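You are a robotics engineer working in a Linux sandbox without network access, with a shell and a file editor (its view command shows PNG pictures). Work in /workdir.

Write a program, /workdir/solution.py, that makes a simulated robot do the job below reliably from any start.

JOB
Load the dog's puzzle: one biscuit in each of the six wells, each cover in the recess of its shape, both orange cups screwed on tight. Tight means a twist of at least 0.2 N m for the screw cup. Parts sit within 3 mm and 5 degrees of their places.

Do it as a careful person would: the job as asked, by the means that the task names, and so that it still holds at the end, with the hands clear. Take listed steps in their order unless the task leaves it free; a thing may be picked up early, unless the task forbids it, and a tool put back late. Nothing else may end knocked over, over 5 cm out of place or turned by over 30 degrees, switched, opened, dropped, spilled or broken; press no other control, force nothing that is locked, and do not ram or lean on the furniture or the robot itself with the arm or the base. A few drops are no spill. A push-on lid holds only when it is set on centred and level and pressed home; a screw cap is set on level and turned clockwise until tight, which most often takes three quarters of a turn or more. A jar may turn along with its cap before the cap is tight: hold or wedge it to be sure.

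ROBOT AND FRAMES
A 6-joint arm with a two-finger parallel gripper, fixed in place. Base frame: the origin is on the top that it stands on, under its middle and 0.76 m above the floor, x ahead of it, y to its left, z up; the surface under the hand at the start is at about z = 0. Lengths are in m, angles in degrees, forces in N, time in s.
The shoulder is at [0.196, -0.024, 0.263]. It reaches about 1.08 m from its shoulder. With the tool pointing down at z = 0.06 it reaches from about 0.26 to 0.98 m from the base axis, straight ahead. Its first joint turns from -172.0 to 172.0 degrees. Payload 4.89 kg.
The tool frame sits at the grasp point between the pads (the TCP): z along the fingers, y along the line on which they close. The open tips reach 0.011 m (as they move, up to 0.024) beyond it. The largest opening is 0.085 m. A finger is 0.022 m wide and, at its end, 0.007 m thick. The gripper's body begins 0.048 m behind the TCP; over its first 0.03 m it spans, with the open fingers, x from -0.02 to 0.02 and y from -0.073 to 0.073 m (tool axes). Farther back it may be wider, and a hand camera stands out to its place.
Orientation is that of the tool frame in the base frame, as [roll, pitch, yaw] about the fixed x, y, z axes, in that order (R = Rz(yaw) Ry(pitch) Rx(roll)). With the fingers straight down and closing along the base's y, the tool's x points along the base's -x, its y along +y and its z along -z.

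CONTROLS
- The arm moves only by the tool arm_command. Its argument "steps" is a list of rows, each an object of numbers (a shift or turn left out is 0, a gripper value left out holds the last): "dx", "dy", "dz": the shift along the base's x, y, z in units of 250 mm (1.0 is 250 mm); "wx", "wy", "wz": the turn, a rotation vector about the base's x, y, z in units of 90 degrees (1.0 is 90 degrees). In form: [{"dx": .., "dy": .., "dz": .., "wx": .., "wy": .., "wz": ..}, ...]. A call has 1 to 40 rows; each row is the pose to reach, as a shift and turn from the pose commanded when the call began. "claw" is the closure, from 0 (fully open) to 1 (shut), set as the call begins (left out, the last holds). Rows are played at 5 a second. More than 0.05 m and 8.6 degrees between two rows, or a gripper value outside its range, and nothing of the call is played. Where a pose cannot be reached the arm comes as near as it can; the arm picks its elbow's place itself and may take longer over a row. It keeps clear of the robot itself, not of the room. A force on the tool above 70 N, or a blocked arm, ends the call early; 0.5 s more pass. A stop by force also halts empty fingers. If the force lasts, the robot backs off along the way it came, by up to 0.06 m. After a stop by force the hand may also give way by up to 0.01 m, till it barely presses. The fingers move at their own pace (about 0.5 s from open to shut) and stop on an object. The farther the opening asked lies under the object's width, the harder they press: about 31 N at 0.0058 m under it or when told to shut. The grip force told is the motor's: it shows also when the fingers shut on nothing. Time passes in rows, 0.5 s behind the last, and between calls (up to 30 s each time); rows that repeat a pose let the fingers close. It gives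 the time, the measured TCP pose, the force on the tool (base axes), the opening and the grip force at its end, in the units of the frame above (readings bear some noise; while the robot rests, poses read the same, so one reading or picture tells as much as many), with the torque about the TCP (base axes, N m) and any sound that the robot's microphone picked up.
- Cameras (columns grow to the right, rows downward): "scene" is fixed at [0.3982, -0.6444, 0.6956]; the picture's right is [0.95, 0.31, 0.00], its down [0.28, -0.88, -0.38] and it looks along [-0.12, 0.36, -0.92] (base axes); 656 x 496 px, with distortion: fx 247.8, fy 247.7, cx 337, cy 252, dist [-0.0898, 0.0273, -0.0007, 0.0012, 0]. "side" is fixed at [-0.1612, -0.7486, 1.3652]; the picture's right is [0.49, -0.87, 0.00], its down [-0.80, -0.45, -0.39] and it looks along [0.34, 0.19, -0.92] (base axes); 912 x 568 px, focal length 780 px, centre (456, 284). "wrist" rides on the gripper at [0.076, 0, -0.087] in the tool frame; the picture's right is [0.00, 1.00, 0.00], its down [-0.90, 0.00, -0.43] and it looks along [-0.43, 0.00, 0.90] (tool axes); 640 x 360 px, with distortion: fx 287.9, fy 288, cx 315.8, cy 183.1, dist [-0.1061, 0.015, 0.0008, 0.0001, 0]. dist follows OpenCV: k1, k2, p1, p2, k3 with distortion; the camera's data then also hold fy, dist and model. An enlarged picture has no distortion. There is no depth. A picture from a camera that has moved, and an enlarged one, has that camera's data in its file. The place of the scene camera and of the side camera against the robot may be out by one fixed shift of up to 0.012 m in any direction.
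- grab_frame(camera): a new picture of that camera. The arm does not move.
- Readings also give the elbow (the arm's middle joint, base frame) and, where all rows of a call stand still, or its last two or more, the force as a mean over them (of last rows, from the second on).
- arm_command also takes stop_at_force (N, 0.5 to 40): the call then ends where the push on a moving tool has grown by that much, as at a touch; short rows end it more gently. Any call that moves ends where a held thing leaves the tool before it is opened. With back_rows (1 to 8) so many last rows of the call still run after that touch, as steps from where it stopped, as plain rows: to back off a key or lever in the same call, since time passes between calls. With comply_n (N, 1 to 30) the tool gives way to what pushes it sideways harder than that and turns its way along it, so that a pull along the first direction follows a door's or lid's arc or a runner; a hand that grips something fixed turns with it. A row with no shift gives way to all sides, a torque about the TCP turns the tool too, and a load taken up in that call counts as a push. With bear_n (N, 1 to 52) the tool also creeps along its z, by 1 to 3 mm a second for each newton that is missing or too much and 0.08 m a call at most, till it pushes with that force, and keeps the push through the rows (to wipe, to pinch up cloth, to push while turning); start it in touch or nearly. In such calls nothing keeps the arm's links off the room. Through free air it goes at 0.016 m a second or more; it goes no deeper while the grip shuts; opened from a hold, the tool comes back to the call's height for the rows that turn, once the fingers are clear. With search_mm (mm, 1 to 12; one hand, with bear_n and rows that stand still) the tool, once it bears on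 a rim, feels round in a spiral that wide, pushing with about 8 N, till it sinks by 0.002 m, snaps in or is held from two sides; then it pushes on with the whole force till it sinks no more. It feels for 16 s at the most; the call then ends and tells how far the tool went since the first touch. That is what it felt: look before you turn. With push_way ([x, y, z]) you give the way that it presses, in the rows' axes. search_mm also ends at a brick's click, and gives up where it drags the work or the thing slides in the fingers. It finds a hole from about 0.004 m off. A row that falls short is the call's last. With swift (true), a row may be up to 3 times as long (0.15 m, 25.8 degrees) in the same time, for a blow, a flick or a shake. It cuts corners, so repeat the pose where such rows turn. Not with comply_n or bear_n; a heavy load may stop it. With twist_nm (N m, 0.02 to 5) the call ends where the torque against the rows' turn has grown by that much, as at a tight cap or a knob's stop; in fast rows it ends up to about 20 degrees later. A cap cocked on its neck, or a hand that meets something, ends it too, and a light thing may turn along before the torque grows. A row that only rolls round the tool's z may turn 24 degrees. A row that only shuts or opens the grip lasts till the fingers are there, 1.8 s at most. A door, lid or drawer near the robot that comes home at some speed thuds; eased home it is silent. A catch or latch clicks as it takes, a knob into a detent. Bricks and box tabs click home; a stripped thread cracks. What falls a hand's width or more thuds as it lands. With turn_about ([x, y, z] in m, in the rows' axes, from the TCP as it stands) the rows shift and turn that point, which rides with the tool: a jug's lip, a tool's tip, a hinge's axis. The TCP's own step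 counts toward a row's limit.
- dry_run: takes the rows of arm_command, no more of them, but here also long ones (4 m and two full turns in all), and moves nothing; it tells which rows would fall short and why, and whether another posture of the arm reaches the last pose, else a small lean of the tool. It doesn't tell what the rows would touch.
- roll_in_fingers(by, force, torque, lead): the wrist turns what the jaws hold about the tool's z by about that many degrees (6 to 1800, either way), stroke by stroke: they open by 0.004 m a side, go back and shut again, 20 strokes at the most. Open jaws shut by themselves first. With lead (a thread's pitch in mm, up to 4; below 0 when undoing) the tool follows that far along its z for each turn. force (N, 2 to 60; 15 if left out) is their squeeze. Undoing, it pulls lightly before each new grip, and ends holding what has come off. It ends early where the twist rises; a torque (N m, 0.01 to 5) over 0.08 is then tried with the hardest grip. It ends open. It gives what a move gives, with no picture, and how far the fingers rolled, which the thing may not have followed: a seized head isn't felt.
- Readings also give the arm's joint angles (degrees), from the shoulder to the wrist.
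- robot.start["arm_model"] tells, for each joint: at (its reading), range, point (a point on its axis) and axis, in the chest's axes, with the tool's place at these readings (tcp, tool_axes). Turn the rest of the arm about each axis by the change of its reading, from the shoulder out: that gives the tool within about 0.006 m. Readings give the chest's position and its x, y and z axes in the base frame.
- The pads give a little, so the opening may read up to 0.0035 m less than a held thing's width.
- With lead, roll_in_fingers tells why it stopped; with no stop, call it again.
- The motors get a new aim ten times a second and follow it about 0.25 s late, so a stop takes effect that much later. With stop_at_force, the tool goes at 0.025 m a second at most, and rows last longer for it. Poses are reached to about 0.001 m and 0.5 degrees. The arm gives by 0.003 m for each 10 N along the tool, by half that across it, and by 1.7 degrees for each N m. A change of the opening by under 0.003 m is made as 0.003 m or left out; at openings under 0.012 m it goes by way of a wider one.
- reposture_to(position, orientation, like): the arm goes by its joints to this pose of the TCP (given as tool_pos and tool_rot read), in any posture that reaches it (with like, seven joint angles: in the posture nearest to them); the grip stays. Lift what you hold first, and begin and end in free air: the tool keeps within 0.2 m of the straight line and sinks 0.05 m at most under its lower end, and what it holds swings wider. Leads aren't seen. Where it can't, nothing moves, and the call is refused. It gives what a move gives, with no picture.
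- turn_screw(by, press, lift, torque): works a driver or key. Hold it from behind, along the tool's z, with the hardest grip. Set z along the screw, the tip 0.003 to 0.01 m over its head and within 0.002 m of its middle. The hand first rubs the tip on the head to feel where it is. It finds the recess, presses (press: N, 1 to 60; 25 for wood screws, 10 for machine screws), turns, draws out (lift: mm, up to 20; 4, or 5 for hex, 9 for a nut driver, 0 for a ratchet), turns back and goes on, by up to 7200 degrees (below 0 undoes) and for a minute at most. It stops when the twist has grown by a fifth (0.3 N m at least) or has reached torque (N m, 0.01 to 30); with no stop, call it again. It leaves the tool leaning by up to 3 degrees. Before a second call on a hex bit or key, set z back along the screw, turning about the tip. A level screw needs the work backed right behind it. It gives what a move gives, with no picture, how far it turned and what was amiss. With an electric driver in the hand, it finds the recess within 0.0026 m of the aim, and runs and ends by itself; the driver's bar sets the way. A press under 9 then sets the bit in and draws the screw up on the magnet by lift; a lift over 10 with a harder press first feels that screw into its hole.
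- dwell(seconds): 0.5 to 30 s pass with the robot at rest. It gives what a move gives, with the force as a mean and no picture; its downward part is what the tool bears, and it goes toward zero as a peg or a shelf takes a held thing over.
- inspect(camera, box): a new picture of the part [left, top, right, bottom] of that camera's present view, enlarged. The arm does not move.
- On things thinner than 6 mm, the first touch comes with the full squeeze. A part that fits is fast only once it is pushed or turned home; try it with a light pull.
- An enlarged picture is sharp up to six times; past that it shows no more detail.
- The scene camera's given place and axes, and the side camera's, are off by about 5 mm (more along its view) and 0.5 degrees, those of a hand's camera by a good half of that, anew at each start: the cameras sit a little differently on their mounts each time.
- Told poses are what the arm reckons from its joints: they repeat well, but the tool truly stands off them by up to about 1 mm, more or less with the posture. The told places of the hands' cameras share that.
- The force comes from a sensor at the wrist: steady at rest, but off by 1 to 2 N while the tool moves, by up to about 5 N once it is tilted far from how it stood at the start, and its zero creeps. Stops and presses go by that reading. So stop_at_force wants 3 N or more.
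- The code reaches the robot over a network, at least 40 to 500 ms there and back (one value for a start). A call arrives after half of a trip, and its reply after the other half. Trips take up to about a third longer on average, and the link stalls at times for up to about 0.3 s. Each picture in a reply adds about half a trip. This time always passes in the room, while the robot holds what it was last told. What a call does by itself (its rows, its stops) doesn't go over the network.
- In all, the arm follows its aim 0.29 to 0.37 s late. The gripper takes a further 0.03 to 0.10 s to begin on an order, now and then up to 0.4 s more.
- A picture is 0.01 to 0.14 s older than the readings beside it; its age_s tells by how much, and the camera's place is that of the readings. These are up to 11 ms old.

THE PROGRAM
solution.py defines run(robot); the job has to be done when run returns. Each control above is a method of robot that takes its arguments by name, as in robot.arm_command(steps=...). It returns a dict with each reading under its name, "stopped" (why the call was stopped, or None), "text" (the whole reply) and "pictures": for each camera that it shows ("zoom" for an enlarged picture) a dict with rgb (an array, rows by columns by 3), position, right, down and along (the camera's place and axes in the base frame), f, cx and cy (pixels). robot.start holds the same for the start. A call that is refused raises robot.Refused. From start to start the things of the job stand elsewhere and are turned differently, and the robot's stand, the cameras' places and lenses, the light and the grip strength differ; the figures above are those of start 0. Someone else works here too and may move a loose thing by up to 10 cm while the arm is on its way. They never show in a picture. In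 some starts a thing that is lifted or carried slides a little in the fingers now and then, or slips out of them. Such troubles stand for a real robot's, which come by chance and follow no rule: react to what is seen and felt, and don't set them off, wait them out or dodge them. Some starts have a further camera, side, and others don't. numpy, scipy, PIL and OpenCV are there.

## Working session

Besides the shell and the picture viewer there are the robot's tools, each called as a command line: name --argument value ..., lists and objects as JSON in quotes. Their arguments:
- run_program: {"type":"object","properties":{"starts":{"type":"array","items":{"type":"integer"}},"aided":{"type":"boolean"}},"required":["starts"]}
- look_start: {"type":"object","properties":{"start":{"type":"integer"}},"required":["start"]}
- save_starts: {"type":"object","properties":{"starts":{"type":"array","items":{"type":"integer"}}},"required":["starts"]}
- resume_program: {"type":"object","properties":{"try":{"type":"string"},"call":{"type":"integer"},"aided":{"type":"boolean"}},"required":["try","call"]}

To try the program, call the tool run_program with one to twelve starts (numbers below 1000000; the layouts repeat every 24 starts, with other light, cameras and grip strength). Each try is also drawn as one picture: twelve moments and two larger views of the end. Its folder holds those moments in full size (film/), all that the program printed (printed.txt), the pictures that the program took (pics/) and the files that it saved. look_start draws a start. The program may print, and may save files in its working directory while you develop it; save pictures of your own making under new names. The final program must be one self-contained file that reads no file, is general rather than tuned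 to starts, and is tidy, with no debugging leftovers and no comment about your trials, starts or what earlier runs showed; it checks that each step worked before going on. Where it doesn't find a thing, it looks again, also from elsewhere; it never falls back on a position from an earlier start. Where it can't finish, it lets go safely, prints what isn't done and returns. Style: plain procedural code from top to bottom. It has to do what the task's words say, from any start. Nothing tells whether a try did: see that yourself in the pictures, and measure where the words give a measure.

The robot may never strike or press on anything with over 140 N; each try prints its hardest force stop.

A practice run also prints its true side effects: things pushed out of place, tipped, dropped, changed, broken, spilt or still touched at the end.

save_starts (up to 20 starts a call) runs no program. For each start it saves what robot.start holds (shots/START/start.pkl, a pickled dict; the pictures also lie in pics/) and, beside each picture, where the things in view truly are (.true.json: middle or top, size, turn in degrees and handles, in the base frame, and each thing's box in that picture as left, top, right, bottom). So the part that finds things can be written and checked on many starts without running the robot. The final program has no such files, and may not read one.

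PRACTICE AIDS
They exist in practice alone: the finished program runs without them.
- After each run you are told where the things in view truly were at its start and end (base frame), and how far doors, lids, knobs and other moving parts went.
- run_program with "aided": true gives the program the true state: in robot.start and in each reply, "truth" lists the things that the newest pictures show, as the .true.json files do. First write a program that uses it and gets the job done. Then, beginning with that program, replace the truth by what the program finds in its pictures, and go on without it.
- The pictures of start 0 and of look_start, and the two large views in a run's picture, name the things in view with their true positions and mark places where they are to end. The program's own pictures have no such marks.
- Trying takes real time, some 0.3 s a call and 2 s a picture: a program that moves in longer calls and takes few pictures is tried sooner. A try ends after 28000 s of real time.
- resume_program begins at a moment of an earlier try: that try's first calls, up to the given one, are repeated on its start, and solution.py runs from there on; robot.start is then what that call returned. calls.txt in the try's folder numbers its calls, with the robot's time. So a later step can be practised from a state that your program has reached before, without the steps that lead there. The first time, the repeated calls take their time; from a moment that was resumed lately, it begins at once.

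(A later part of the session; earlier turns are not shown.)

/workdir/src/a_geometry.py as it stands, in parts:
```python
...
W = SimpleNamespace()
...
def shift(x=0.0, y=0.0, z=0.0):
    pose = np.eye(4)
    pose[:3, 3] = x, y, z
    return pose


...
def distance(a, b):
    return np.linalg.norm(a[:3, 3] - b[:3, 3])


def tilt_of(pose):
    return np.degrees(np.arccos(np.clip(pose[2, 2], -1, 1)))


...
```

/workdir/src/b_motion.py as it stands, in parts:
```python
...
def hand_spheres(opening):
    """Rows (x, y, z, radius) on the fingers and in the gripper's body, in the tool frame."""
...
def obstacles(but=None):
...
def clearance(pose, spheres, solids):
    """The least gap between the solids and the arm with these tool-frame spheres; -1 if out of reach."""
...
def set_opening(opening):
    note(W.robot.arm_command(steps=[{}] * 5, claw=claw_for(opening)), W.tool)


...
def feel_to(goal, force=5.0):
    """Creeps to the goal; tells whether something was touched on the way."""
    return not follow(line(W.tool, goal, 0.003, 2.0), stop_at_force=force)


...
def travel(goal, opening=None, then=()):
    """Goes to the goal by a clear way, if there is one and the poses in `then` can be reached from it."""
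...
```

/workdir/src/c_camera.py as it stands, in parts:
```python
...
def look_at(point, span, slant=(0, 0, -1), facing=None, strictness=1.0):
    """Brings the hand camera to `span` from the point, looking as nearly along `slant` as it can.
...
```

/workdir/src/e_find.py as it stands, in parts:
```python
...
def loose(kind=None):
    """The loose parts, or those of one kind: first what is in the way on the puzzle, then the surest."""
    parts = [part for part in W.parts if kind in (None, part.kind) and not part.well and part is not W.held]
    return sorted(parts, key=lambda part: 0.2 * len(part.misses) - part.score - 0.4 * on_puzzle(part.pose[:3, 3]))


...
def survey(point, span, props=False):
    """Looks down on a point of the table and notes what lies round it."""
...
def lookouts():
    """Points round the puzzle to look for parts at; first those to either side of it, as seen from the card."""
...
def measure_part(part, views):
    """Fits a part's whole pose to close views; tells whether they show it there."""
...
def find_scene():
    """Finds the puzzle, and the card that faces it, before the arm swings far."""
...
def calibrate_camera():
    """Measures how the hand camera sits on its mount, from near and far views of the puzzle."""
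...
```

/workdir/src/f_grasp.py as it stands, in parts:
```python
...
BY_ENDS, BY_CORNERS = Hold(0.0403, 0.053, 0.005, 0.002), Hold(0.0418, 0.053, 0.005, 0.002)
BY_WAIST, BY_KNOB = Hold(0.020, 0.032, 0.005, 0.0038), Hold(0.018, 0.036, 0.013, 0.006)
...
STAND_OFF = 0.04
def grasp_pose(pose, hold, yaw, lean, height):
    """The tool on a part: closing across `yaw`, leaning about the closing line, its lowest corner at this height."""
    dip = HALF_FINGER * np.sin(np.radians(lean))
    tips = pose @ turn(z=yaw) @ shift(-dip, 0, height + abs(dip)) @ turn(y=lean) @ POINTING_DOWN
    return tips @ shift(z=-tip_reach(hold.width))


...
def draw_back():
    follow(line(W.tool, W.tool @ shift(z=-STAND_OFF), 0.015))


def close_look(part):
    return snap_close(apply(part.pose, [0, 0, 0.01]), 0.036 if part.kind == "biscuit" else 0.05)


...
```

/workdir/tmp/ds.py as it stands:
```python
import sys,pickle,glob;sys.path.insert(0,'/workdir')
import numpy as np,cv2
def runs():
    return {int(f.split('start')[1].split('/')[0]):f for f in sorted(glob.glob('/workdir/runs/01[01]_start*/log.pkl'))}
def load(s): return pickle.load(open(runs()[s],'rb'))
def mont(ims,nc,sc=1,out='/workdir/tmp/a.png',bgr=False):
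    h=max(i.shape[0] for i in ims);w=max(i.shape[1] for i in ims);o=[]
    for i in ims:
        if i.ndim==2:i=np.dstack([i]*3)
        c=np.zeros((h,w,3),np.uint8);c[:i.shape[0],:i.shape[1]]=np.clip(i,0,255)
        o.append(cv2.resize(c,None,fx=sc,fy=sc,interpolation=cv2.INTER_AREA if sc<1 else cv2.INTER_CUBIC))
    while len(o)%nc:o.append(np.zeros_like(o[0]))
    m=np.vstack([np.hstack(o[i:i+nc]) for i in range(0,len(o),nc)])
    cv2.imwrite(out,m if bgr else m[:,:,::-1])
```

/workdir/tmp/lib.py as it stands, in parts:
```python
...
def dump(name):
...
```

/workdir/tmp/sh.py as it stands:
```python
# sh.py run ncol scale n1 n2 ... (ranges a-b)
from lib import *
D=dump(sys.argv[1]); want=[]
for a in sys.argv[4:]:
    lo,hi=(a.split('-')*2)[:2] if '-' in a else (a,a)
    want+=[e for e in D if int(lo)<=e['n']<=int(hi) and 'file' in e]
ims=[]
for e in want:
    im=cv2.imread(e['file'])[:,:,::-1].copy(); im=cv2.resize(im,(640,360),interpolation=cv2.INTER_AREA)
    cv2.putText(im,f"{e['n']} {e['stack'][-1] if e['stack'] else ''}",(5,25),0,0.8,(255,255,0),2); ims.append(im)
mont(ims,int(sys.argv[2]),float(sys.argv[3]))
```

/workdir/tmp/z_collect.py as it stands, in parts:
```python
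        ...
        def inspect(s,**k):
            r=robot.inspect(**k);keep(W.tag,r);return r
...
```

```bash
cd /workdir && grep -nE 'approach|set_opening|FAILED|feel_to|load_bis|!!|check_grip|slide_p' runs/020_start123/log.txt | cut -c1-250 | sed -n 1,70p; cat runs/020_start123/printed.txt | cut -c1-300 | head
```

```text
26: [74s #29] load_biscuit square
37:   approach (ends,<135.9 322.6 37.6 y-110.1 t0.0>) [ 52.9   0.3   0.    0.    0.  -17. ]
43:   approach (ends,<136.0 322.4 37.6 y-110.1 t0.0>) [ 52.9   0.3   0.    0.    0.  -17. ]
44:   feel_to False goal <136.0 322.4 37.6 y-110.1 t0.0> at <136.0 322.4 37.6 y-110.1 t0.0> F [-0.3, 0.5, 0.5]
45:   set_opening 0.0383 -> 0.0399 5.8N
52:   check_grip grip <0.3 0.1 27.6 y89.2 t0.0> 0.0399 TRUE bone biscuit d[-0.2  0.4  0.2] tilt 1 yaw 82.0 est <409.2 -17.4 67.8 y82.2 t0.0>
56:  feel_to False goal <409.5 -17.2 60.0 y171.2 t0.0> at <409.5 -17.2 60.0 y171.2 t0.0> F [-0.6, 0.3, 0.8]
57:  set_opening 0.0530 -> 0.0536 0.2N
64: [118s #54] load_biscuit round
75:   approach (ends,<51.6 310.6 37.6 y-96.3 t0.0>) [ 66.    0.3   0.    0.    0.  -17.7]
81:   approach (ends,<51.8 310.4 37.6 y-96.4 t0.0>) [ 65.9   0.3   0.    0.    0.  -17.7]
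82:   feel_to False goal <51.8 310.4 37.6 y-96.4 t0.0> at <51.8 310.4 37.6 y-96.4 t0.0> F [-0.2, 0.0, 0.1]
83:   set_opening 0.0383 -> 0.0399 5.4N
90:   check_grip grip <0.3 0.0 27.6 y-90.2 t0.0> 0.0399 TRUE bone biscuit d[0.4 0.4 0.5] tilt 0 yaw -99.0 est <465.6 53.6 67.5 y-98.5 t0.0>
94:  feel_to False goal <465.9 52.8 59.3 y171.1 t0.0> at <465.9 52.8 59.3 y171.1 t0.0> F [-0.2, 0.5, 0.3]
95:  set_opening 0.0530 -> 0.0536 0.0N
102: [164s #79] slide_puzzle <438.5 123.1 -0.5 y136.2 t0.0>
106:  feel_to False goal <396.8 108.0 59.4 y126.2 t0.0> at <396.8 108.0 59.4 y126.2 t0.0> F [-0.7, 0.6, 0.2]
107:  set_opening 0.0470 -> 0.0521 24.6N
108:  feel_to False goal <469.7 155.5 59.4 y121.2 t0.0> at <468.0 154.9 58.2 y121.4 t0.2> F [-5.4, -2.3, 0.0]
109:  set_opening 0.0700 -> 0.0707 0.1N
113: [193s #92] load_biscuit far neck
124:   approach (ends,<1.8 349.9 27.6 y-177.6 t0.0>) [77.3  0.3  0.  -0.  -0.  74.8]
130:   approach (ends,<1.8 349.9 27.6 y-177.5 t0.0>) [77.2  0.3  0.  -0.   0.  74.8]
131:   feel_to False goal <1.8 349.9 27.6 y-177.5 t0.0> at <1.8 349.9 27.6 y-177.5 t0.0> F [0.1, 0.3, 0.2]
132:   set_opening 0.0383 -> 0.0399 5.3N
139:   check_grip grip <0.4 -0.0 27.6 y89.7 t0.0> 0.0399 TRUE bone biscuit d[0.1 0.8 0.5] tilt 0 yaw -163.0 est <404.9 91.2 67.5 y16.5 t0.3>
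143:  feel_to False goal <405.3 90.7 71.9 y106.2 t0.2> at <405.3 90.7 71.9 y106.2 t0.0> F [0.0, 0.2, 0.1]
144:  set_opening 0.0530 -> 0.0536 0.0N
151: [238s #117] load_biscuit near neck
168:   approach (ends,<85.9 413.2 31.2 y-132.8 t16.2>) [ 76.    0.4   0.    8.  -14.2  29.8]
174:   approach (ends,<85.9 413.2 31.4 y-132.8 t16.4>) [ 76.1   0.4   0.    8.1 -14.3  29.9]
175:   feel_to False goal <85.9 413.2 31.4 y-132.8 t16.4> at <85.9 413.2 31.4 y-132.8 t16.4> F [0.1, 0.2, 0.3]
176:   set_opening 0.0383 -> 0.0403 5.4N
183:   check_grip grip <-0.3 -0.1 27.6 y89.0 t0.0> 0.0403 TRUE bone biscuit d[-0.   1.3  0.8] tilt 2 yaw -104.0 est <468.0 155.7 68.2 y77.5 t0.2>
187:  feel_to False goal <466.8 156.0 71.4 y166.3 t0.2> at <466.8 156.0 71.4 y166.3 t0.2> F [0.0, 0.1, 0.5]
188:  set_opening 0.0530 -> 0.0528 0.1N
195: [290s #145] load_biscuit pentagon
206:   approach (ends,<174.9 375.6 37.6 y-125.5 t0.0>) [53.   0.4  0.   0.   0.  -1.5]
212:   approach (ends,<174.9 375.6 37.6 y-125.5 t0.0>) [53.   0.4  0.   0.   0.  -1.5]
213:   feel_to False goal <174.9 375.6 37.6 y-125.5 t0.0> at <174.9 375.6 37.6 y-125.5 t0.0> F [0.4, 0.2, 0.6]
214:   set_opening 0.0383 -> 0.0399 5.2N
221:   check_grip grip <0.1 -0.2 27.6 y89.6 t0.0> 0.0399 TRUE bone biscuit d[ 0.2  1.1 -0.1] tilt 1 yaw -73.0 est <341.8 151.0 68.1 y106.8 t0.5>
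225:  feel_to False goal <341.7 151.5 60.1 y-163.7 t0.2> at <341.7 151.5 60.1 y-163.7 t0.6> F [0.2, 0.4, 0.7]
226:  set_opening 0.0530 -> 0.0536 0.1N
233: [333s #170] load_biscuit hexagon
244:   approach (corners,<120.7 172.3 26.8 y-124.9 t32.0>) [ 38.4   0.2   0.   30.9  -8.7 -14.2]
250:   approach (corners,<120.6 172.5 26.8 y-125.1 t32.0>) [ 38.4   0.2   0.   30.9  -8.7 -14.1]
251:   feel_to False goal <120.6 172.5 26.8 y-125.1 t32.0> at <120.6 172.5 26.8 y-125.1 t32.0> F [0.4, 0.5, -0.2]
252:    !! #181 arm_command tool_pos: [0.1215, 0.1727, 0.0275] mean force: [0.64, 0.54, 0.11] moment: [-0.06, 0.1, 0.01] opening: 0.0395 grasp_force: 0.0 stopped in row 5: the held thing left the tool; the commanded pose is now the measured one
253:   set_opening 0.0398 -> 0.0395 0.0N
254:   set_opening 0.0435 -> 0.0437 0.1N
255:   set_opening 0.0386 -> 0.0388 0.6N
256:   set_opening 0.0428 -> 0.0429 0.0N
257:   set_opening 0.0374 -> 0.0384 2.3N
258:   set_opening 0.0424 -> 0.0426 0.1N
259:   set_opening 0.0362 -> 0.0384 5.4N
266:   check_grip grip <-9.1 0.9 26.9 y109.9 t32.0> 0.0384 TRUE bone biscuit d[ 1.  -0.7  0.6] tilt 0 yaw -65.0 est <403.0 216.6 67.4 y113.5 t0.0>
270:  feel_to False goal <409.1 220.8 62.0 y-133.7 t32.2> at <409.1 220.8 62.0 y-133.7 t32.2> F [0.8, 0.3, 0.1]
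271:  set_opening 0.0530 -> 0.0536 0.0N
289:   approach (knob,<475.8 -185.0 37.4 y145.0 t0.0>) [-41.1   0.4   0.    0.    0.   -6.1]
295:   approach (knob,<475.6 -184.9 37.4 y145.0 t0.0>) [-41.1   0.4   0.    0.   -0.   -6.1]
296:   feel_to False goal <475.6 -184.9 37.4 y145.0 t0.0> at <475.6 -184.9 37.4 y145.0 t0.0> F [0.3, 0.8, 1.2]
297:   set_opening 0.0120 -> 0.0171 23.6N
304:   check_grip grip <0.7 -0.5 37.4 y14.7 t0.0> 0.0171 TRUE square cover d[ 0.7  0.9 -0.6] tilt 0 yaw 136.0 est <467.2 30.0 68.1 y136.6 t0.6>
308:  feel_to True goal <469.4 30.1 64.7 y150.9 t0.2> at <469.6 30.9 72.3 y150.9 t0.2> F [-0.7, -1.0, 0.1]
309:  !! #220 arm_command tool_pos: [0.4683, 0.0291, 0.0665] mean force: [-1.0, 0.47, 7.71] moment: [-0.06, 0.08, 0.02] opening: 0.0171 grasp_force: 23.6 the tool went since the first touch: [-0.0013, -0.0016, -0.0003] stopped in row 3: it sank and b
310:  set_opening 0.0360 -> 0.0361 0.1N
311:   feel_to True goal <468.6 30.1 78.6 y151.2 t0.2> at <469.0 30.4 83.6 y151.2 t0.2> F [0.2, 0.1, 2.1]
313: set_opening 0.0150 -> 0.0148 0.0N
The puzzle is loaded.
```

```bash
cd /workdir/tmp; sed -n 233,280p ../runs/020_start123/log.txt | cut -c1-160 | grep -vE 'search|set_op'; python sh.py 020_start123 3 0.65 170-202; grep -n -i -E 'broke|crack|sound|heard' -r ../runs/020_start123/calls.txt ../runs/020_start123/*.json ../runs/020_start123/printed.txt | head; ls ../runs/020_start123; sed -n 178,192p ../runs/020_start123/calls.txt | cut -c1-200
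```

```text
 [333s #170] load_biscuit hexagon
  [333s #170] take biscuit
   [333s #170] survey [116.8 167.6   0. ] 0.2
    look_at True [ 43.8   0.2   0.1  13.4  -6.9 -26.7]
    note_parts bis(119,170 0.73) cup(657,-84 0.82) hex(726,-158 0.80) cup(510,-89 0.80) rou(585,-129 0.78) pen(631,-2 0.77) squ(476,-185 0.76)
    -> survey True
    refine biscuit (<117.3 167.5 -0.1 y123.1 t1.0>,0.8235)
    refine biscuit (<117.2 167.3 0.0 y123.1 t0.0>,0.8235)
   measure_part True
   approach (corners,<120.7 172.3 26.8 y-124.9 t32.0>) [ 38.4   0.2   0.   30.9  -8.7 -14.2]
    refine biscuit (<117.1 167.8 -1.1 y123.0 t1.3>,0.9032)
    refine biscuit (<117.2 167.6 0.0 y122.9 t0.0>,0.9032)
   measure_part True
   approach (corners,<120.6 172.5 26.8 y-125.1 t32.0>) [ 38.4   0.2   0.   30.9  -8.7 -14.1]
   feel_to False goal <120.6 172.5 26.8 y-125.1 t32.0> at <120.6 172.5 26.8 y-125.1 t32.0> F [0.4, 0.5, -0.2]
    !! #181 arm_command tool_pos: [0.1215, 0.1727, 0.0275] mean force: [0.64, 0.54, 0.11] moment: [-0.06, 0.1, 0.01] opening: 0.0395 grasp_force: 0.0 stopped in
  [368s #188] line_up fn
    refine biscuit (<-9.1 0.9 26.9 y109.9 t32.0>,0.6167)
    refine biscuit (<-11.3 0.6 26.9 y106.7 t41.3>,0.5593)
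    refine biscuit (<-11.1 0.6 28.5 y107.2 t36.0>,0.6102)
    refine biscuit (<-12.6 0.6 31.3 y106.7 t34.1>,0.5593)
    refine biscuit (<-11.3 0.6 28.9 y107.4 t36.3>,0.5932)
   check_grip grip <-9.1 0.9 26.9 y109.9 t32.0> 0.0384 TRUE bone biscuit d[ 1.  -0.7  0.6] tilt 0 yaw -65.0 est <403.0 216.6 67.4 y113.5 t0.0>
    refine puzzle (<436.0 123.4 -0.2 y136.3 t0.2>,0.9195)
    refine puzzle (<436.1 123.3 -0.3 y136.2 t0.2>,0.92)
   -> line_up <409.1 220.8 62.0 y-133.7 t32.2>
  feel_to False goal <409.1 220.8 62.0 y-133.7 t32.2> at <409.1 220.8 62.0 y-133.7 t32.2> F [0.8, 0.3, 0.1]
   look_at True [ 17.3   0.4   0.1  14.5  -3.8 -14.5]
    refine puzzle (<436.0 123.4 -0.3 y136.3 t0.2>,0.8868)
    refine puzzle (<435.9 123.5 0.0 y136.3 t0.2>,0.8868)
   refine sunk biscuit (<404.3 216.9 9.1 y-64.2 t0.2>,0.6471)
  holds_biscuit hexagon True
 [388s #201] fit_cover square
  [388s #201] take square
   [388s #201] survey [ 476.2 -184.8    0. ] 0.2
calls.txt
dump.pkl
film
film.png
log.txt
pics
printed.txt
solution.py
178 344.6 s dry_run
179 346.4 s arm_command
180 350.6 s arm_command
181 352.7 s arm_command
182 354.7 s arm_command
183 356.9 s arm_command
184 359.2 s arm_command
185 361.5 s arm_command
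186 363.6 s arm_command
187 365.8 s arm_command
188 368.0 s arm_command
189 368.4 s dry_run
190 372.2 s arm_command
191 372.6 s inspect
192 373.2 s grab_framegrep: ../runs/020_start123/*.json: No such file or directory
```

View /workdir/tmp/a.png

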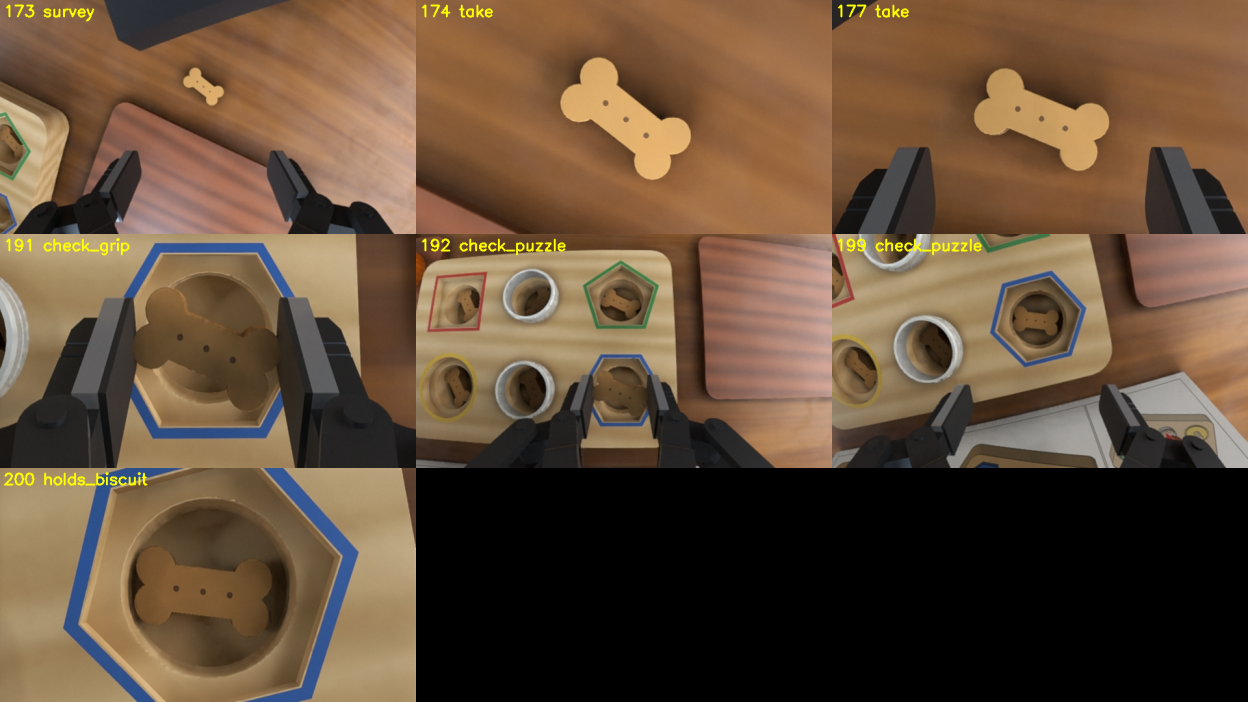

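```bash
cd /workdir && cp solution.py tmp/solution_020.py && cat > solution.py <<'E'
import numpy as np
def run(robot):
    def op(w, n=5):
        r = robot.arm_command(steps=[{}] * n, claw=float(1 - w / 0.085))
        print(f"ask {w*1e3:.1f} -> {r['opening']*1e3:.1f} {r['grasp_force']} N {(r['stopped'] or '')[:40]}")
        return r
    robot.inspect(camera="wrist", box=[200, 200, 440, 335])
    for w in (0.0416, 0.0412, 0.0408, 0.0404, 0.040, 0.0396, 0.0392, 0.0388, 0.0384):
        op(0.046); op(w)
    op(0.053)
    robot.inspect(camera="wrist", box=[200, 200, 440, 335])
E
grep -E 'corners|waist' -A3 runs/019_*/log.txt runs/020_start1[23][0-19]/log.txt runs/020_start12[4-6]/log.txt | grep -E 'set_opening|approach|!!' | cut -c1-170 | awk '!s[$0]++' | head -60
```

```text
runs/019_start108/log.txt:   approach (corners,<84.8 -348.1 36.6 y-155.5 t16.0>) [ -98.9    0.3    0.    -9.   -13.3 -124.4]
runs/019_start108/log.txt:   approach (corners,<84.7 -348.0 36.6 y-155.5 t16.0>) [ -98.9    0.3    0.    -9.   -13.3 -124.5]
runs/019_start108/log.txt-   set_opening 0.0398 -> 0.0417 4.8N
runs/019_start116/log.txt:   approach (corners,<117.8 -280.6 36.9 y148.4 t24.0>) [-88.7   0.3   0.   13.6 -20.  -54.6]
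runs/019_start116/log.txt:   approach (corners,<115.2 -278.9 38.7 y148.4 t8.0>) [-99.9   0.3   0.    3.   -7.4 -68.2]
runs/019_start116/log.txt-   set_opening 0.0398 -> 0.0415 5.4N
runs/019_start128/log.txt:   approach (waist,<73.5 -246.0 27.7 y94.1 t40.0>) [-105.9    0.2    0.    38.3  -12.7  -15.6]
runs/019_start128/log.txt:   approach (waist,<73.4 -246.2 27.7 y94.0 t40.0>) [-106.     0.2    0.    38.3  -12.7  -15.6]
runs/019_start128/log.txt-   set_opening 0.0162 -> 0.0163 0.0N
runs/019_start128/log.txt-   set_opening 0.0203 -> 0.0204 0.0N
runs/019_start128/log.txt:   approach (corners,<352.9 -351.1 33.2 y-174.6 t4.3>) [-65.8   0.4   0.    3.5  -2.5 -71.1]
runs/019_start128/log.txt:   approach (corners,<352.8 -351.2 33.4 y-174.8 t4.0>) [-66.2   0.4   0.    3.5  -1.9 -71.2]
runs/019_start128/log.txt-   set_opening 0.0398 -> 0.0417 7.4N
runs/020_start120/log.txt:   approach (waist,<204.8 -285.8 29.3 y-161.8 t0.0>) [ -87.9    0.3    0.     0.     0.  -106. ]
runs/020_start120/log.txt:   approach (waist,<204.7 -285.5 29.3 y-161.9 t0.0>) [ -87.9    0.3    0.     0.    -0.  -106. ]
runs/020_start120/log.txt-   set_opening 0.0162 -> 0.0184 8.0N
runs/020_start120/log.txt-   set_opening 0.0224 -> 0.0228 0.1N
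runs/020_start124/log.txt:   approach (waist,<45.0 -261.4 28.5 y115.2 t32.0>) [-104.7    0.3    0.    25.6  -19.9  -35.3]
runs/020_start124/log.txt:   approach (waist,<45.0 -261.6 28.5 y115.1 t32.0>) [-104.7    0.3    0.    25.6  -19.8  -35.3]
runs/020_start124/log.txt-   set_opening 0.0162 -> 0.0163 0.1N
runs/020_start124/log.txt-   set_opening 0.0203 -> 0.0203 0.2N
runs/020_start126/log.txt:   approach (waist,<501.9 -109.6 29.3 y133.8 t0.0>) [-31.    0.4   0.   -0.    0.   15.2]
runs/020_start126/log.txt:   approach (waist,<502.0 -109.6 29.3 y133.8 t0.0>) [-31.    0.4   0.    0.    0.   15.2]
runs/020_start126/log.txt-   set_opening 0.0162 -> 0.0185 12.2N
```

resume_program --try "020_start123" --call 180

```text
start 123: the program ran to its end; ended at 394 s after 21 calls; force stops 0; side effects: dog biscuit0 broken; picture: runs/021_start123/film.png
truly, at the start (base frame, m): dog puzzle middle [0.369, 0.074, 0.024], turned 141.0 degrees; bone biscuit middle [0.118, 0.168, 0.006], turned -57.0 degrees; bone biscuit middle [0.09, 0.41, 0.012], turned -43.0 degrees; bone biscuit middle [0.175, 0.376, 0.016], turned -35.0 degrees; bone biscuit middle [0.052, 0.311, 0.016], turned -6.0 degrees; bone biscuit middle [0.136, 0.323, 0.016], turned 160.0 degrees; bone biscuit middle [0.002, 0.35, 0.006], turned -87.0 degrees; square cover middle [0.476, -0.185, 0.016], turned 130.0 degrees; pentagon cover middle [0.633, 0.001, 0.026], turned -39.0 degrees; round cover middle [0.587, -0.129, 0.026], turned -146.0 degrees; hexagon cover middle [0.726, -0.158, 0.026], turned -45.0 degrees; screw cup middle [0.511, -0.09, 0.022], turned -45.0 degrees; screw cup middle [0.655, -0.087, 0.022], turned -45.0 degrees; leaflet middle [0.585, 0.299, 0.133], turned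 -43.0 degrees; pepper mill middle [0.716, 0.404, 0.09], turned 54.0 degrees; pillar candle middle [0.773, 0.337, 0.067], turned -45.0 degrees
truly, at the end (base frame, m): dog puzzle middle [0.436, 0.124, 0.024], turned 136.0 degrees; bone biscuit middle [0.118, 0.168, 0.006], turned -57.0 degrees; bone biscuit middle [0.469, 0.156, 0.015], turned -106.0 degrees; bone biscuit middle [0.342, 0.152, 0.015], turned -70.0 degrees; bone biscuit middle [0.533, 0.094, 0.015], turned -101.0 degrees; bone biscuit middle [0.467, 0.03, 0.015], turned 77.0 degrees; bone biscuit middle [0.406, 0.092, 0.015], turned -160.0 degrees; square cover middle [0.476, -0.185, 0.016], turned 130.0 degrees; pentagon cover middle [0.633, 0.001, 0.026], turned -39.0 degrees; round cover middle [0.587, -0.129, 0.026], turned -146.0 degrees; hexagon cover middle [0.726, -0.158, 0.026], turned -45.0 degrees; screw cup middle [0.511, -0.09, 0.022], turned -45.0 degrees; screw cup middle [0.655, -0.087, 0.022], turned -45.0 degrees; biscuit board middle [0.187, 0.308, 0.005], turned -45.0 degrees
ask 46.0 -> 46.4 0.1 N 
ask 41.6 -> 41.4 1.3 N 
ask 46.0 -> 46.7 0.0 N 
ask 41.2 -> 42.2 0.6 N 
ask 46.0 -> 45.6 0.0 N 
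ask 40.8 -> 41.4 2.2 N 
ask 46.0 -> 46.4 0.1 N 
ask 40.4 -> 41.4 3.1 N 
ask 46.0 -> 46.4 0.1 N 
ask 40.0 -> 41.4 0.1 N stopped in row 5: the held thing left th
ask 46.0 -> 46.4 0.0 N 
ask 39.6 -> 39.5 0.0 N 
ask 46.0 -> 46.4 0.0 N 
ask 39.2 -> 39.5 0.1 N 
ask 46.0 -> 46.4 0.0 N 
ask 38.8 -> 38.4 0.0 N 
ask 46.0 -> 46.4 0.1 N 
ask 38.4 -> 38.4 0.1 N 
ask 53.0 -> 53.6 0.2 N
```

```bash
cd /workdir && ls runs/021_start123/pics | tail -5; cd tmp; python - <<'E'
from lib import *
fs=sorted(glob.glob('/workdir/runs/021_start123/pics/*zoom*.png'))[-2:]
print(fs)
mont([cv2.imread(f)[:,:,::-1].copy() for f in fs],2,0.9)
E
```

```text
216_zoom.json
216_zoom.png
238_zoom.json
238_zoom.png
['/workdir/runs/021_start123/pics/216_zoom.png', '/workdir/runs/021_start123/pics/238_zoom.png']
```

View /workdir/tmp/a.png

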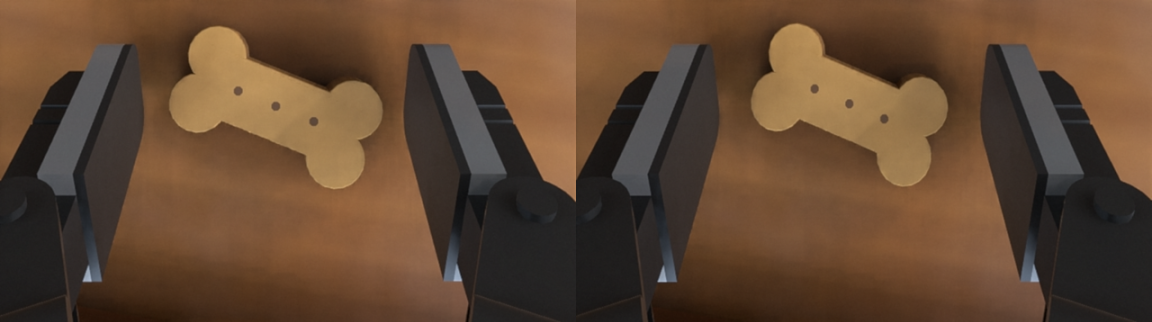

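```bash
cd /workdir/tmp; python - <<'E'
from lib import *
D=pickle.load(open('/workdir/runs/020_start123/dump.pkl','rb'))
for n in (177,191,200):
    e=[e for e in D if e['n']==n][0]
    for t in e['truth']:
        if 'biscuit' in t['name'] and np.linalg.norm(np.array(t['centre'][:2])-e['tool'][:2,3])<0.1: print(n,t)
E
sed -n 28,48p ../runs/020_start125/log.txt | cut -c1-250; grep -n calibrate_camera -A12 ../runs/020_start125/log.txt | cut -c1-200
```

```text
177 {'name': 'bone biscuit', 'centre': [0.118, 0.168, 0.006], 'size': [0.041, 0.022, 0.012], 'yaw': -57.0, 'tilt': 0, 'foot_top_z': [0.0, 0.012]}
191 {'name': 'bone biscuit', 'centre': [0.404, 0.216, 0.074], 'size': [0.041, 0.022, 0.012], 'yaw': -65.0, 'tilt': 0, 'foot_top_z': [0.068, 0.08]}
191 {'name': 'bone biscuit', 'centre': [0.469, 0.156, 0.015], 'size': [0.041, 0.022, 0.012], 'yaw': -106.0, 'tilt': 0, 'foot_top_z': [0.009, 0.021]}
191 {'name': 'bone biscuit', 'centre': [0.342, 0.152, 0.015], 'size': [0.041, 0.022, 0.012], 'yaw': -70.0, 'tilt': 0, 'foot_top_z': [0.009, 0.021]}
200 {'name': 'bone biscuit', 'centre': [0.405, 0.216, 0.015], 'size': [0.041, 0.022, 0.012], 'yaw': -63.0, 'tilt': 0, 'foot_top_z': [0.009, 0.021]}
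200 {'name': 'bone biscuit', 'centre': [0.469, 0.156, 0.015], 'size': [0.041, 0.022, 0.012], 'yaw': -106.0, 'tilt': 0, 'foot_top_z': [0.009, 0.021]}
   [59s #27] survey [ 379.2 -163.7   10.4] 0.2
    look_at True [-65.6   0.3   0.1   9.5  11.7  50.6]
    note_parts bis(383,-162 0.78) bis(247,-85 0.67) bis(221,-152 0.46) cup(314,-745 0.83) squ(201,-805 0.79) rou(297,-825 0.78) hex(406,-928 0.71) bis(324,-264 0.71) bis(224,-229 0.61)
    -> survey True
    search biscuit (v31) (<383.2 -162.7 10.2 y130.5 t12.6>,0.7711)
    refine biscuit (<381.6 -164.5 9.8 y130.6 t0.5>,0.8235)
    search biscuit (v31) (<381.6 -164.5 10.0 y130.6 t0.0>,0.7899)
    refine biscuit (<381.5 -164.5 10.0 y130.6 t0.0>,0.8235)
   measure_part True
   approach (ends,<381.5 -164.5 37.6 y40.6 t0.0>) [-48.9   0.3   0.    0.    0.   90.5]
    search biscuit (v31,v34) (<381.7 -164.5 9.7 y130.7 t1.2>,0.8166)
    refine biscuit (<381.5 -164.5 9.7 y130.6 t0.2>,0.9032)
    search biscuit (v31,v34) (<381.6 -164.4 10.0 y130.5 t0.0>,0.8053)
    refine biscuit (<381.5 -164.5 10.0 y130.6 t0.0>,0.9032)
   measure_part True
   approach (ends,<381.5 -164.5 37.6 y40.6 t0.0>) [-48.9   0.3   0.    0.    0.   90.5]
   feel_to False goal <381.5 -164.5 37.6 y40.6 t0.0> at <381.5 -164.5 37.6 y40.6 t0.0> F [0.1, 0.1, 0.9]
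   set_opening 0.0383 -> 0.04 5.7N
  [82s #39] line_up fn
    refine biscuit (<0.6 0.4 27.6 y-90.7 t0.0>,0.7966)
    refine biscuit (<0.8 0.0 27.6 y-90.8 t1.3>,0.8)
9: [17s #9] calibrate_camera
10-  look_at True [-83.8   0.5   0.3   0.   -0.  -45. ]
11-  look_at True [-80.6   0.6   0.1   0.   -0.  -41.8]
12-  look_at True [ -82.     0.5    0.1    0.    -0.  -163.2]
13-  look_at True [-85.7   0.5   0.1   0.   -0.   43.2]
14-  refine puzzle (<255.9 -509.1 0.0 y154.8 t0.0>,0.976)
15-  refine puzzle (<255.9 -509.1 0.0 y154.8 t0.0>,0.976)
16- [46s #21] survey [ 237.7 -838.6    0. ] 0.36
17-  look_at True [-94.5   0.8   0.3   4.3  14.4  73. ]
18-   refine large board (<349.0 -824.9 0.0 y90.0 t0.0>,0.6176)
19-  note_parts cup(314,-745 0.83) squ(201,-805 0.79) rou(297,-825 0.78) hex(406,-928 0.71)
20-  -> survey True
21- [51s #24] survey [ 274.2 -179.6    0. ] 0.36
```

```bash
cd /workdir && cat > tmp/x_dent.py <<'E'

TRIALS = {256: [(BY_ENDS,0,0,.005),(BY_ENDS,0,32,.002),(BY_ENDS,0,56,.002),(BY_CORNERS,22,0,.005)],
          685: [(BY_CORNERS,22,32,.002),(BY_CORNERS,11,0,.005),(BY_CORNERS,11,32,.002),(BY_WAIST,90,0,.005),(BY_WAIST,90,32,.002)],
          329: [(BY_CORNERS,-22,32,.002),(BY_ENDS,0,16,.002),(BY_WAIST,90,16,.002),(BY_ENDS,0,0,.008)]}
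def load_puzzle(undone):
    undone.clear()
    find_scene(); calibrate_camera()
    for place in lookouts()[:2]: survey(place, 0.36, props=True)
    trials = TRIALS[min(TRIALS, key=lambda x: abs(x - W.puzzle[0, 3] * 1e3))]
    used = []
    for hold, skew, lean, height in trials:
        done = False
        for part in loose("biscuit"):
            if done or tilt_of(part.pose) > 12 or part.score < 0.55 or any(distance(part.pose, u) < 0.03 for u in used): continue
            ways = [(yaw + skew, sign * lean) for yaw in (90, 270) for sign in (1, -1)]
            if not look_at(part.pose[:3, 3], 0.2): continue
            v = close_look(part); measure_part(part, [v])
            if tilt_of(part.pose) > 1: continue
            for yaw, l in sorted(ways, key=lambda w: -grasp_pose(part.pose, hold, w[0], w[1], height)[2, 0]):
                pose = grasp_pose(part.pose, hold, yaw, l, height)
                if clearance(pose, hand_spheres(hold.opening), obstacles(part)) > 0.0003 and travel(pose @ shift(z=-STAND_OFF), hold.opening, then=[pose]):
                    measure_part(part, [v, close_look(part)])
                    pose = grasp_pose(part.pose, hold, yaw, l, height)
                    travel(pose @ shift(z=-STAND_OFF)); feel_to(pose); used.append(part.pose); done = True
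                    close_look(part)
                    out = []
                    for w in np.arange(hold.width - 0.0007, hold.width - 0.014, -0.0007 if hold is not BY_WAIST else -0.001):
                        set_opening(max(w, W.opening) + 0.005); set_opening(w)
                        f = W.reply["grasp_force"]; out.append(f"{w*1e3:.1f}>{W.opening*1e3:.1f}:{f}" + ("!" if W.reply["stopped"] else ""))
                        if f > 16 or (W.reply["stopped"] and hold is not BY_WAIST): break
                    set_opening(hold.opening); close_look(part); draw_back()
                    print((part.pose[:2, 3] * 1e3).round(), hold.width, skew, l, height, " ".join(out))
                    break
E
cat src/[a-y]_*.py tmp/x_dent.py > solution.py
```

```text
(no output)
```

run_program --starts '[125,111,120]' --aided true

```text
start 125: the program ran to its end; ended at 140 s after 71 calls; force stops 0; side effects: none; picture: runs/022_start125/film.png
truly, at the start (base frame, m): dog puzzle middle [0.256, -0.508, 0.024], turned 155.0 degrees; bone biscuit middle [0.247, -0.084, 0.016], turned 38.0 degrees; bone biscuit middle [0.224, -0.151, 0.012], turned -47.0 degrees; bone biscuit middle [0.413, -0.085, 0.016], turned 14.0 degrees; bone biscuit middle [0.223, -0.228, 0.012], turned -170.0 degrees; bone biscuit middle [0.381, -0.163, 0.016], turned 131.0 degrees; bone biscuit middle [0.325, -0.264, 0.016], turned 59.0 degrees; square cover middle [0.202, -0.807, 0.016], turned -42.0 degrees; pentagon cover middle [0.405, -0.725, 0.026], turned -90.0 degrees; round cover middle [0.298, -0.825, 0.026], turned -90.0 degrees; hexagon cover middle [0.402, -0.925, 0.026], turned -90.0 degrees; screw cup middle [0.314, -0.744, 0.022], turned 8.0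 degrees; screw cup middle [0.402, -0.825, 0.022], turned -90.0 degrees; leaflet middle [0.615, -0.476, 0.133], turned -93.0 degrees; biscuit board middle [0.338, -0.18, 0.005], turned -90.0 degrees
truly, at the end (base frame, m): dog puzzle middle [0.256, -0.508, 0.024], turned 155.0 degrees; bone biscuit middle [0.248, -0.084, 0.016], turned 38.0 degrees; bone biscuit middle [0.224, -0.151, 0.012], turned -47.0 degrees; bone biscuit middle [0.413, -0.085, 0.016], turned 14.0 degrees; bone biscuit middle [0.223, -0.228, 0.012], turned -170.0 degrees; bone biscuit middle [0.381, -0.163, 0.016], turned 131.0 degrees; bone biscuit middle [0.325, -0.264, 0.016], turned 60.0 degrees; square cover middle [0.202, -0.807, 0.016], turned -42.0 degrees; pentagon cover middle [0.405, -0.725, 0.026], turned -90.0 degrees; round cover middle [0.298, -0.825, 0.026], turned -90.0 degrees; hexagon cover middle [0.402, -0.925, 0.026], turned -90.0 degrees; screw cup middle [0.314, -0.744, 0.022], turned 8.0 degrees; screw cup middle [0.402, -0.825, 0.022], turned -90.0 degrees; biscuit board middle [0.338, -0.18, 0.005], turned -90.0 degrees
[ 325. -265.] 0.0403 0 0 0.005 39.6>40.0:7.4 38.9>39.1:0.1!
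[248. -85.] 0.0403 0 32 0.002 39.6>40.3:2.4 38.9>40.0:3.7 38.2>40.0:5.7 37.5>39.7:9.7 36.8>39.7:12.0 36.1>39.7:17.2
The puzzle is loaded.

start 111: the program ran to its end; ended at 421 s after 197 calls; force stops 0; side effects: none; picture: runs/022_start111/film.png
truly, at the start (base frame, m): dog puzzle middle [0.685, 0.044, 0.024], turned -54.0 degrees; bone biscuit middle [0.376, -0.105, 0.016], turned -158.0 degrees; bone biscuit middle [0.524, -0.168, 0.006], turned 48.0 degrees; bone biscuit middle [0.506, -0.096, 0.016], turned -117.0 degrees; bone biscuit middle [0.373, -0.232, 0.016], turned -112.0 degrees; bone biscuit middle [0.48, -0.008, 0.016], turned -55.0 degrees; bone biscuit middle [0.313, -0.181, 0.016], turned -157.0 degrees; square cover middle [0.923, 0.379, 0.026], turned 46.0 degrees; pentagon cover middle [0.685, 0.304, 0.026], turned 128.0 degrees; round cover middle [0.85, 0.286, 0.026], turned -43.0 degrees; hexagon cover middle [0.848, 0.451, 0.026], turned 46.0 degrees; screw cup middle [0.759, 0.23, 0.022], turned -79.0 degrees; screw cup middle [0.779, 0.379, 0.022], turned 46.0 degrees; leaflet middle [0.412, 0.284, 0.133], turned 42.0 degrees; biscuit board middle [0.4, -0.095, 0.005], turned 45.0 degrees
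truly, at the end (base frame, m): dog puzzle middle [0.685, 0.044, 0.024], turned -54.0 degrees; bone biscuit middle [0.377, -0.105, 0.016], turned -159.0 degrees; bone biscuit middle [0.523, -0.167, 0.006], turned 48.0 degrees; bone biscuit middle [0.506, -0.096, 0.016], turned -117.0 degrees; bone biscuit middle [0.373, -0.232, 0.016], turned -112.0 degrees; bone biscuit middle [0.48, -0.008, 0.016], turned -55.0 degrees; bone biscuit middle [0.317, -0.181, 0.016], turned -158.0 degrees; square cover middle [0.923, 0.379, 0.026], turned 46.0 degrees; pentagon cover middle [0.685, 0.304, 0.026], turned 128.0 degrees; round cover middle [0.85, 0.286, 0.026], turned -43.0 degrees; hexagon cover middle [0.848, 0.451, 0.026], turned 46.0 degrees; screw cup middle [0.759, 0.23, 0.022], turned -79.0 degrees; screw cup middle [0.779, 0.379, 0.022], turned 46.0 degrees; biscuit board middle [0.4, -0.095, 0.005], turned 45.0 degrees
[ 523. -168.] 0.0418 22 32 0.002 41.1>41.6:1.4 40.4>41.6:2.1 39.7>41.6:4.9 39.0>41.6:5.4 38.3>41.2:8.1 37.6>41.2:10.7 36.9>41.2:13.1 36.2>41.2:13.5 35.5>40.7:16.4
[506. -96.] 0.0418 11 0 0.005 41.1>41.6:0.6 40.4>41.6:2.1 39.7>41.6:3.7 39.0>41.2:4.9 38.3>41.2:7.4 37.6>41.2:8.3 36.9>41.2:10.8 36.2>40.7:13.7 35.5>40.7:15.7 34.8>40.7:16.4
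[ 373. -232.] 0.0418 11 32 0.002 41.1>41.6:0.3 40.4>41.6:2.0 39.7>41.2:3.2 39.0>41.2:5.6 38.3>41.2:8.1 37.6>41.2:8.5 36.9>40.7:10.9 36.2>40.7:13.8 35.5>40.7:16.3
[ 376. -105.] 0.02 90 0 0.005 19.3>19.6:0.1 18.3>18.9:0.5! 17.3>18.4:2.3 16.3>18.9:5.6 15.3>18.4:11.4 14.3>18.4:14.2 13.3>17.9:14.0 12.3>18.4:16.4
[ 312. -181.] 0.02 90 32 0.002 19.3>19.1:0.1 18.3>18.4:0.0 17.3>17.7:0.0 16.3>16.3:0.5 15.3>14.5:3.5 14.3>14.7:2.8 13.3>16.1:6.8! 12.3>16.1:10.1 11.3>14.5:10.0 10.3>13.6:8.6 9.3>13.1:11.6 8.3>12.9:14.9 7.3>12.9:15.7 6.3>12.9:16.7
The puzzle is loaded.

start 120: the program ran to its end; ended at 207 s after 120 calls; force stops 0; side effects: none; picture: runs/022_start120/film.png
truly, at the start (base frame, m): dog puzzle middle [0.329, -0.508, 0.024], turned -85.0 degrees; bone biscuit middle [0.331, -0.182, 0.016], turned 133.0 degrees; bone biscuit middle [0.204, -0.285, 0.006], turned -162.0 degrees; bone biscuit middle [0.41, -0.092, 0.016], turned -1.0 degrees; bone biscuit middle [0.229, -0.089, 0.011], turned -92.0 degrees; bone biscuit middle [0.232, -0.166, 0.015], turned 57.0 degrees; bone biscuit middle [0.285, -0.239, 0.016], turned 74.0 degrees; square cover middle [0.298, -0.925, 0.026], turned -90.0 degrees; pentagon cover middle [0.323, -0.714, 0.026], turned -8.0 degrees; round cover middle [0.319, -0.802, 0.026], turned -172.0 degrees; hexagon cover middle [0.402, -0.925, 0.026], turned -90.0 degrees; screw cup middle [0.208, -0.767, 0.012], turned -128.0 degrees; screw cup middle [0.402, -0.825, 0.022], turned -90.0 degrees
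truly, at the end (base frame, m): dog puzzle middle [0.329, -0.508, 0.024], turned -85.0 degrees; bone biscuit middle [0.33, -0.182, 0.016], turned 133.0 degrees; bone biscuit middle [0.204, -0.285, 0.006], turned -162.0 degrees; bone biscuit middle [0.41, -0.092, 0.016], turned -2.0 degrees; bone biscuit middle [0.229, -0.089, 0.011], turned -92.0 degrees; bone biscuit middle [0.231, -0.166, 0.014], turned 57.0 degrees; bone biscuit middle [0.285, -0.239, 0.016], turned 75.0 degrees; square cover middle [0.298, -0.925, 0.026], turned -90.0 degrees; pentagon cover middle [0.323, -0.714, 0.026], turned -8.0 degrees; round cover middle [0.319, -0.802, 0.026], turned -172.0 degrees; hexagon cover middle [0.402, -0.925, 0.026], turned -90.0 degrees; screw cup middle [0.208, -0.767, 0.012], turned -128.0 degrees; screw cup middle [0.402, -0.825, 0.022], turned -90.0 degrees; biscuit board middle [0.335, -0.196, 0.005], turned -91.0 degrees; leaflet middle [0.597, -0.479, 0.133], turned -88.0 degrees; drinking glass middle [0.773, -0.326, 0.055], turned -6.0 degrees
[ 330. -182.] 0.0418 -22 32 0.002 41.1>42.0:2.1 40.4>42.0:3.1 39.7>41.5:6.8 39.0>41.5:8.2 38.3>41.5:11.4 37.6>41.3:12.3 36.9>41.3:15.7 36.2>41.3:20.7
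[ 285. -239.] 0.0403 0 16 0.002 39.6>40.4:0.8 38.9>40.0:2.7 38.2>40.0:6.4 37.5>40.0:7.7 36.8>39.6:11.9 36.1>39.6:12.4 35.4>39.6:15.6 34.7>39.1:20.2
[410. -92.] 0.02 90 16 0.002 19.3>20.4:2.3 18.3>19.9:5.5 17.3>19.9:7.5 16.3>19.9:11.4 15.3>19.9:16.6
The puzzle is loaded.
```

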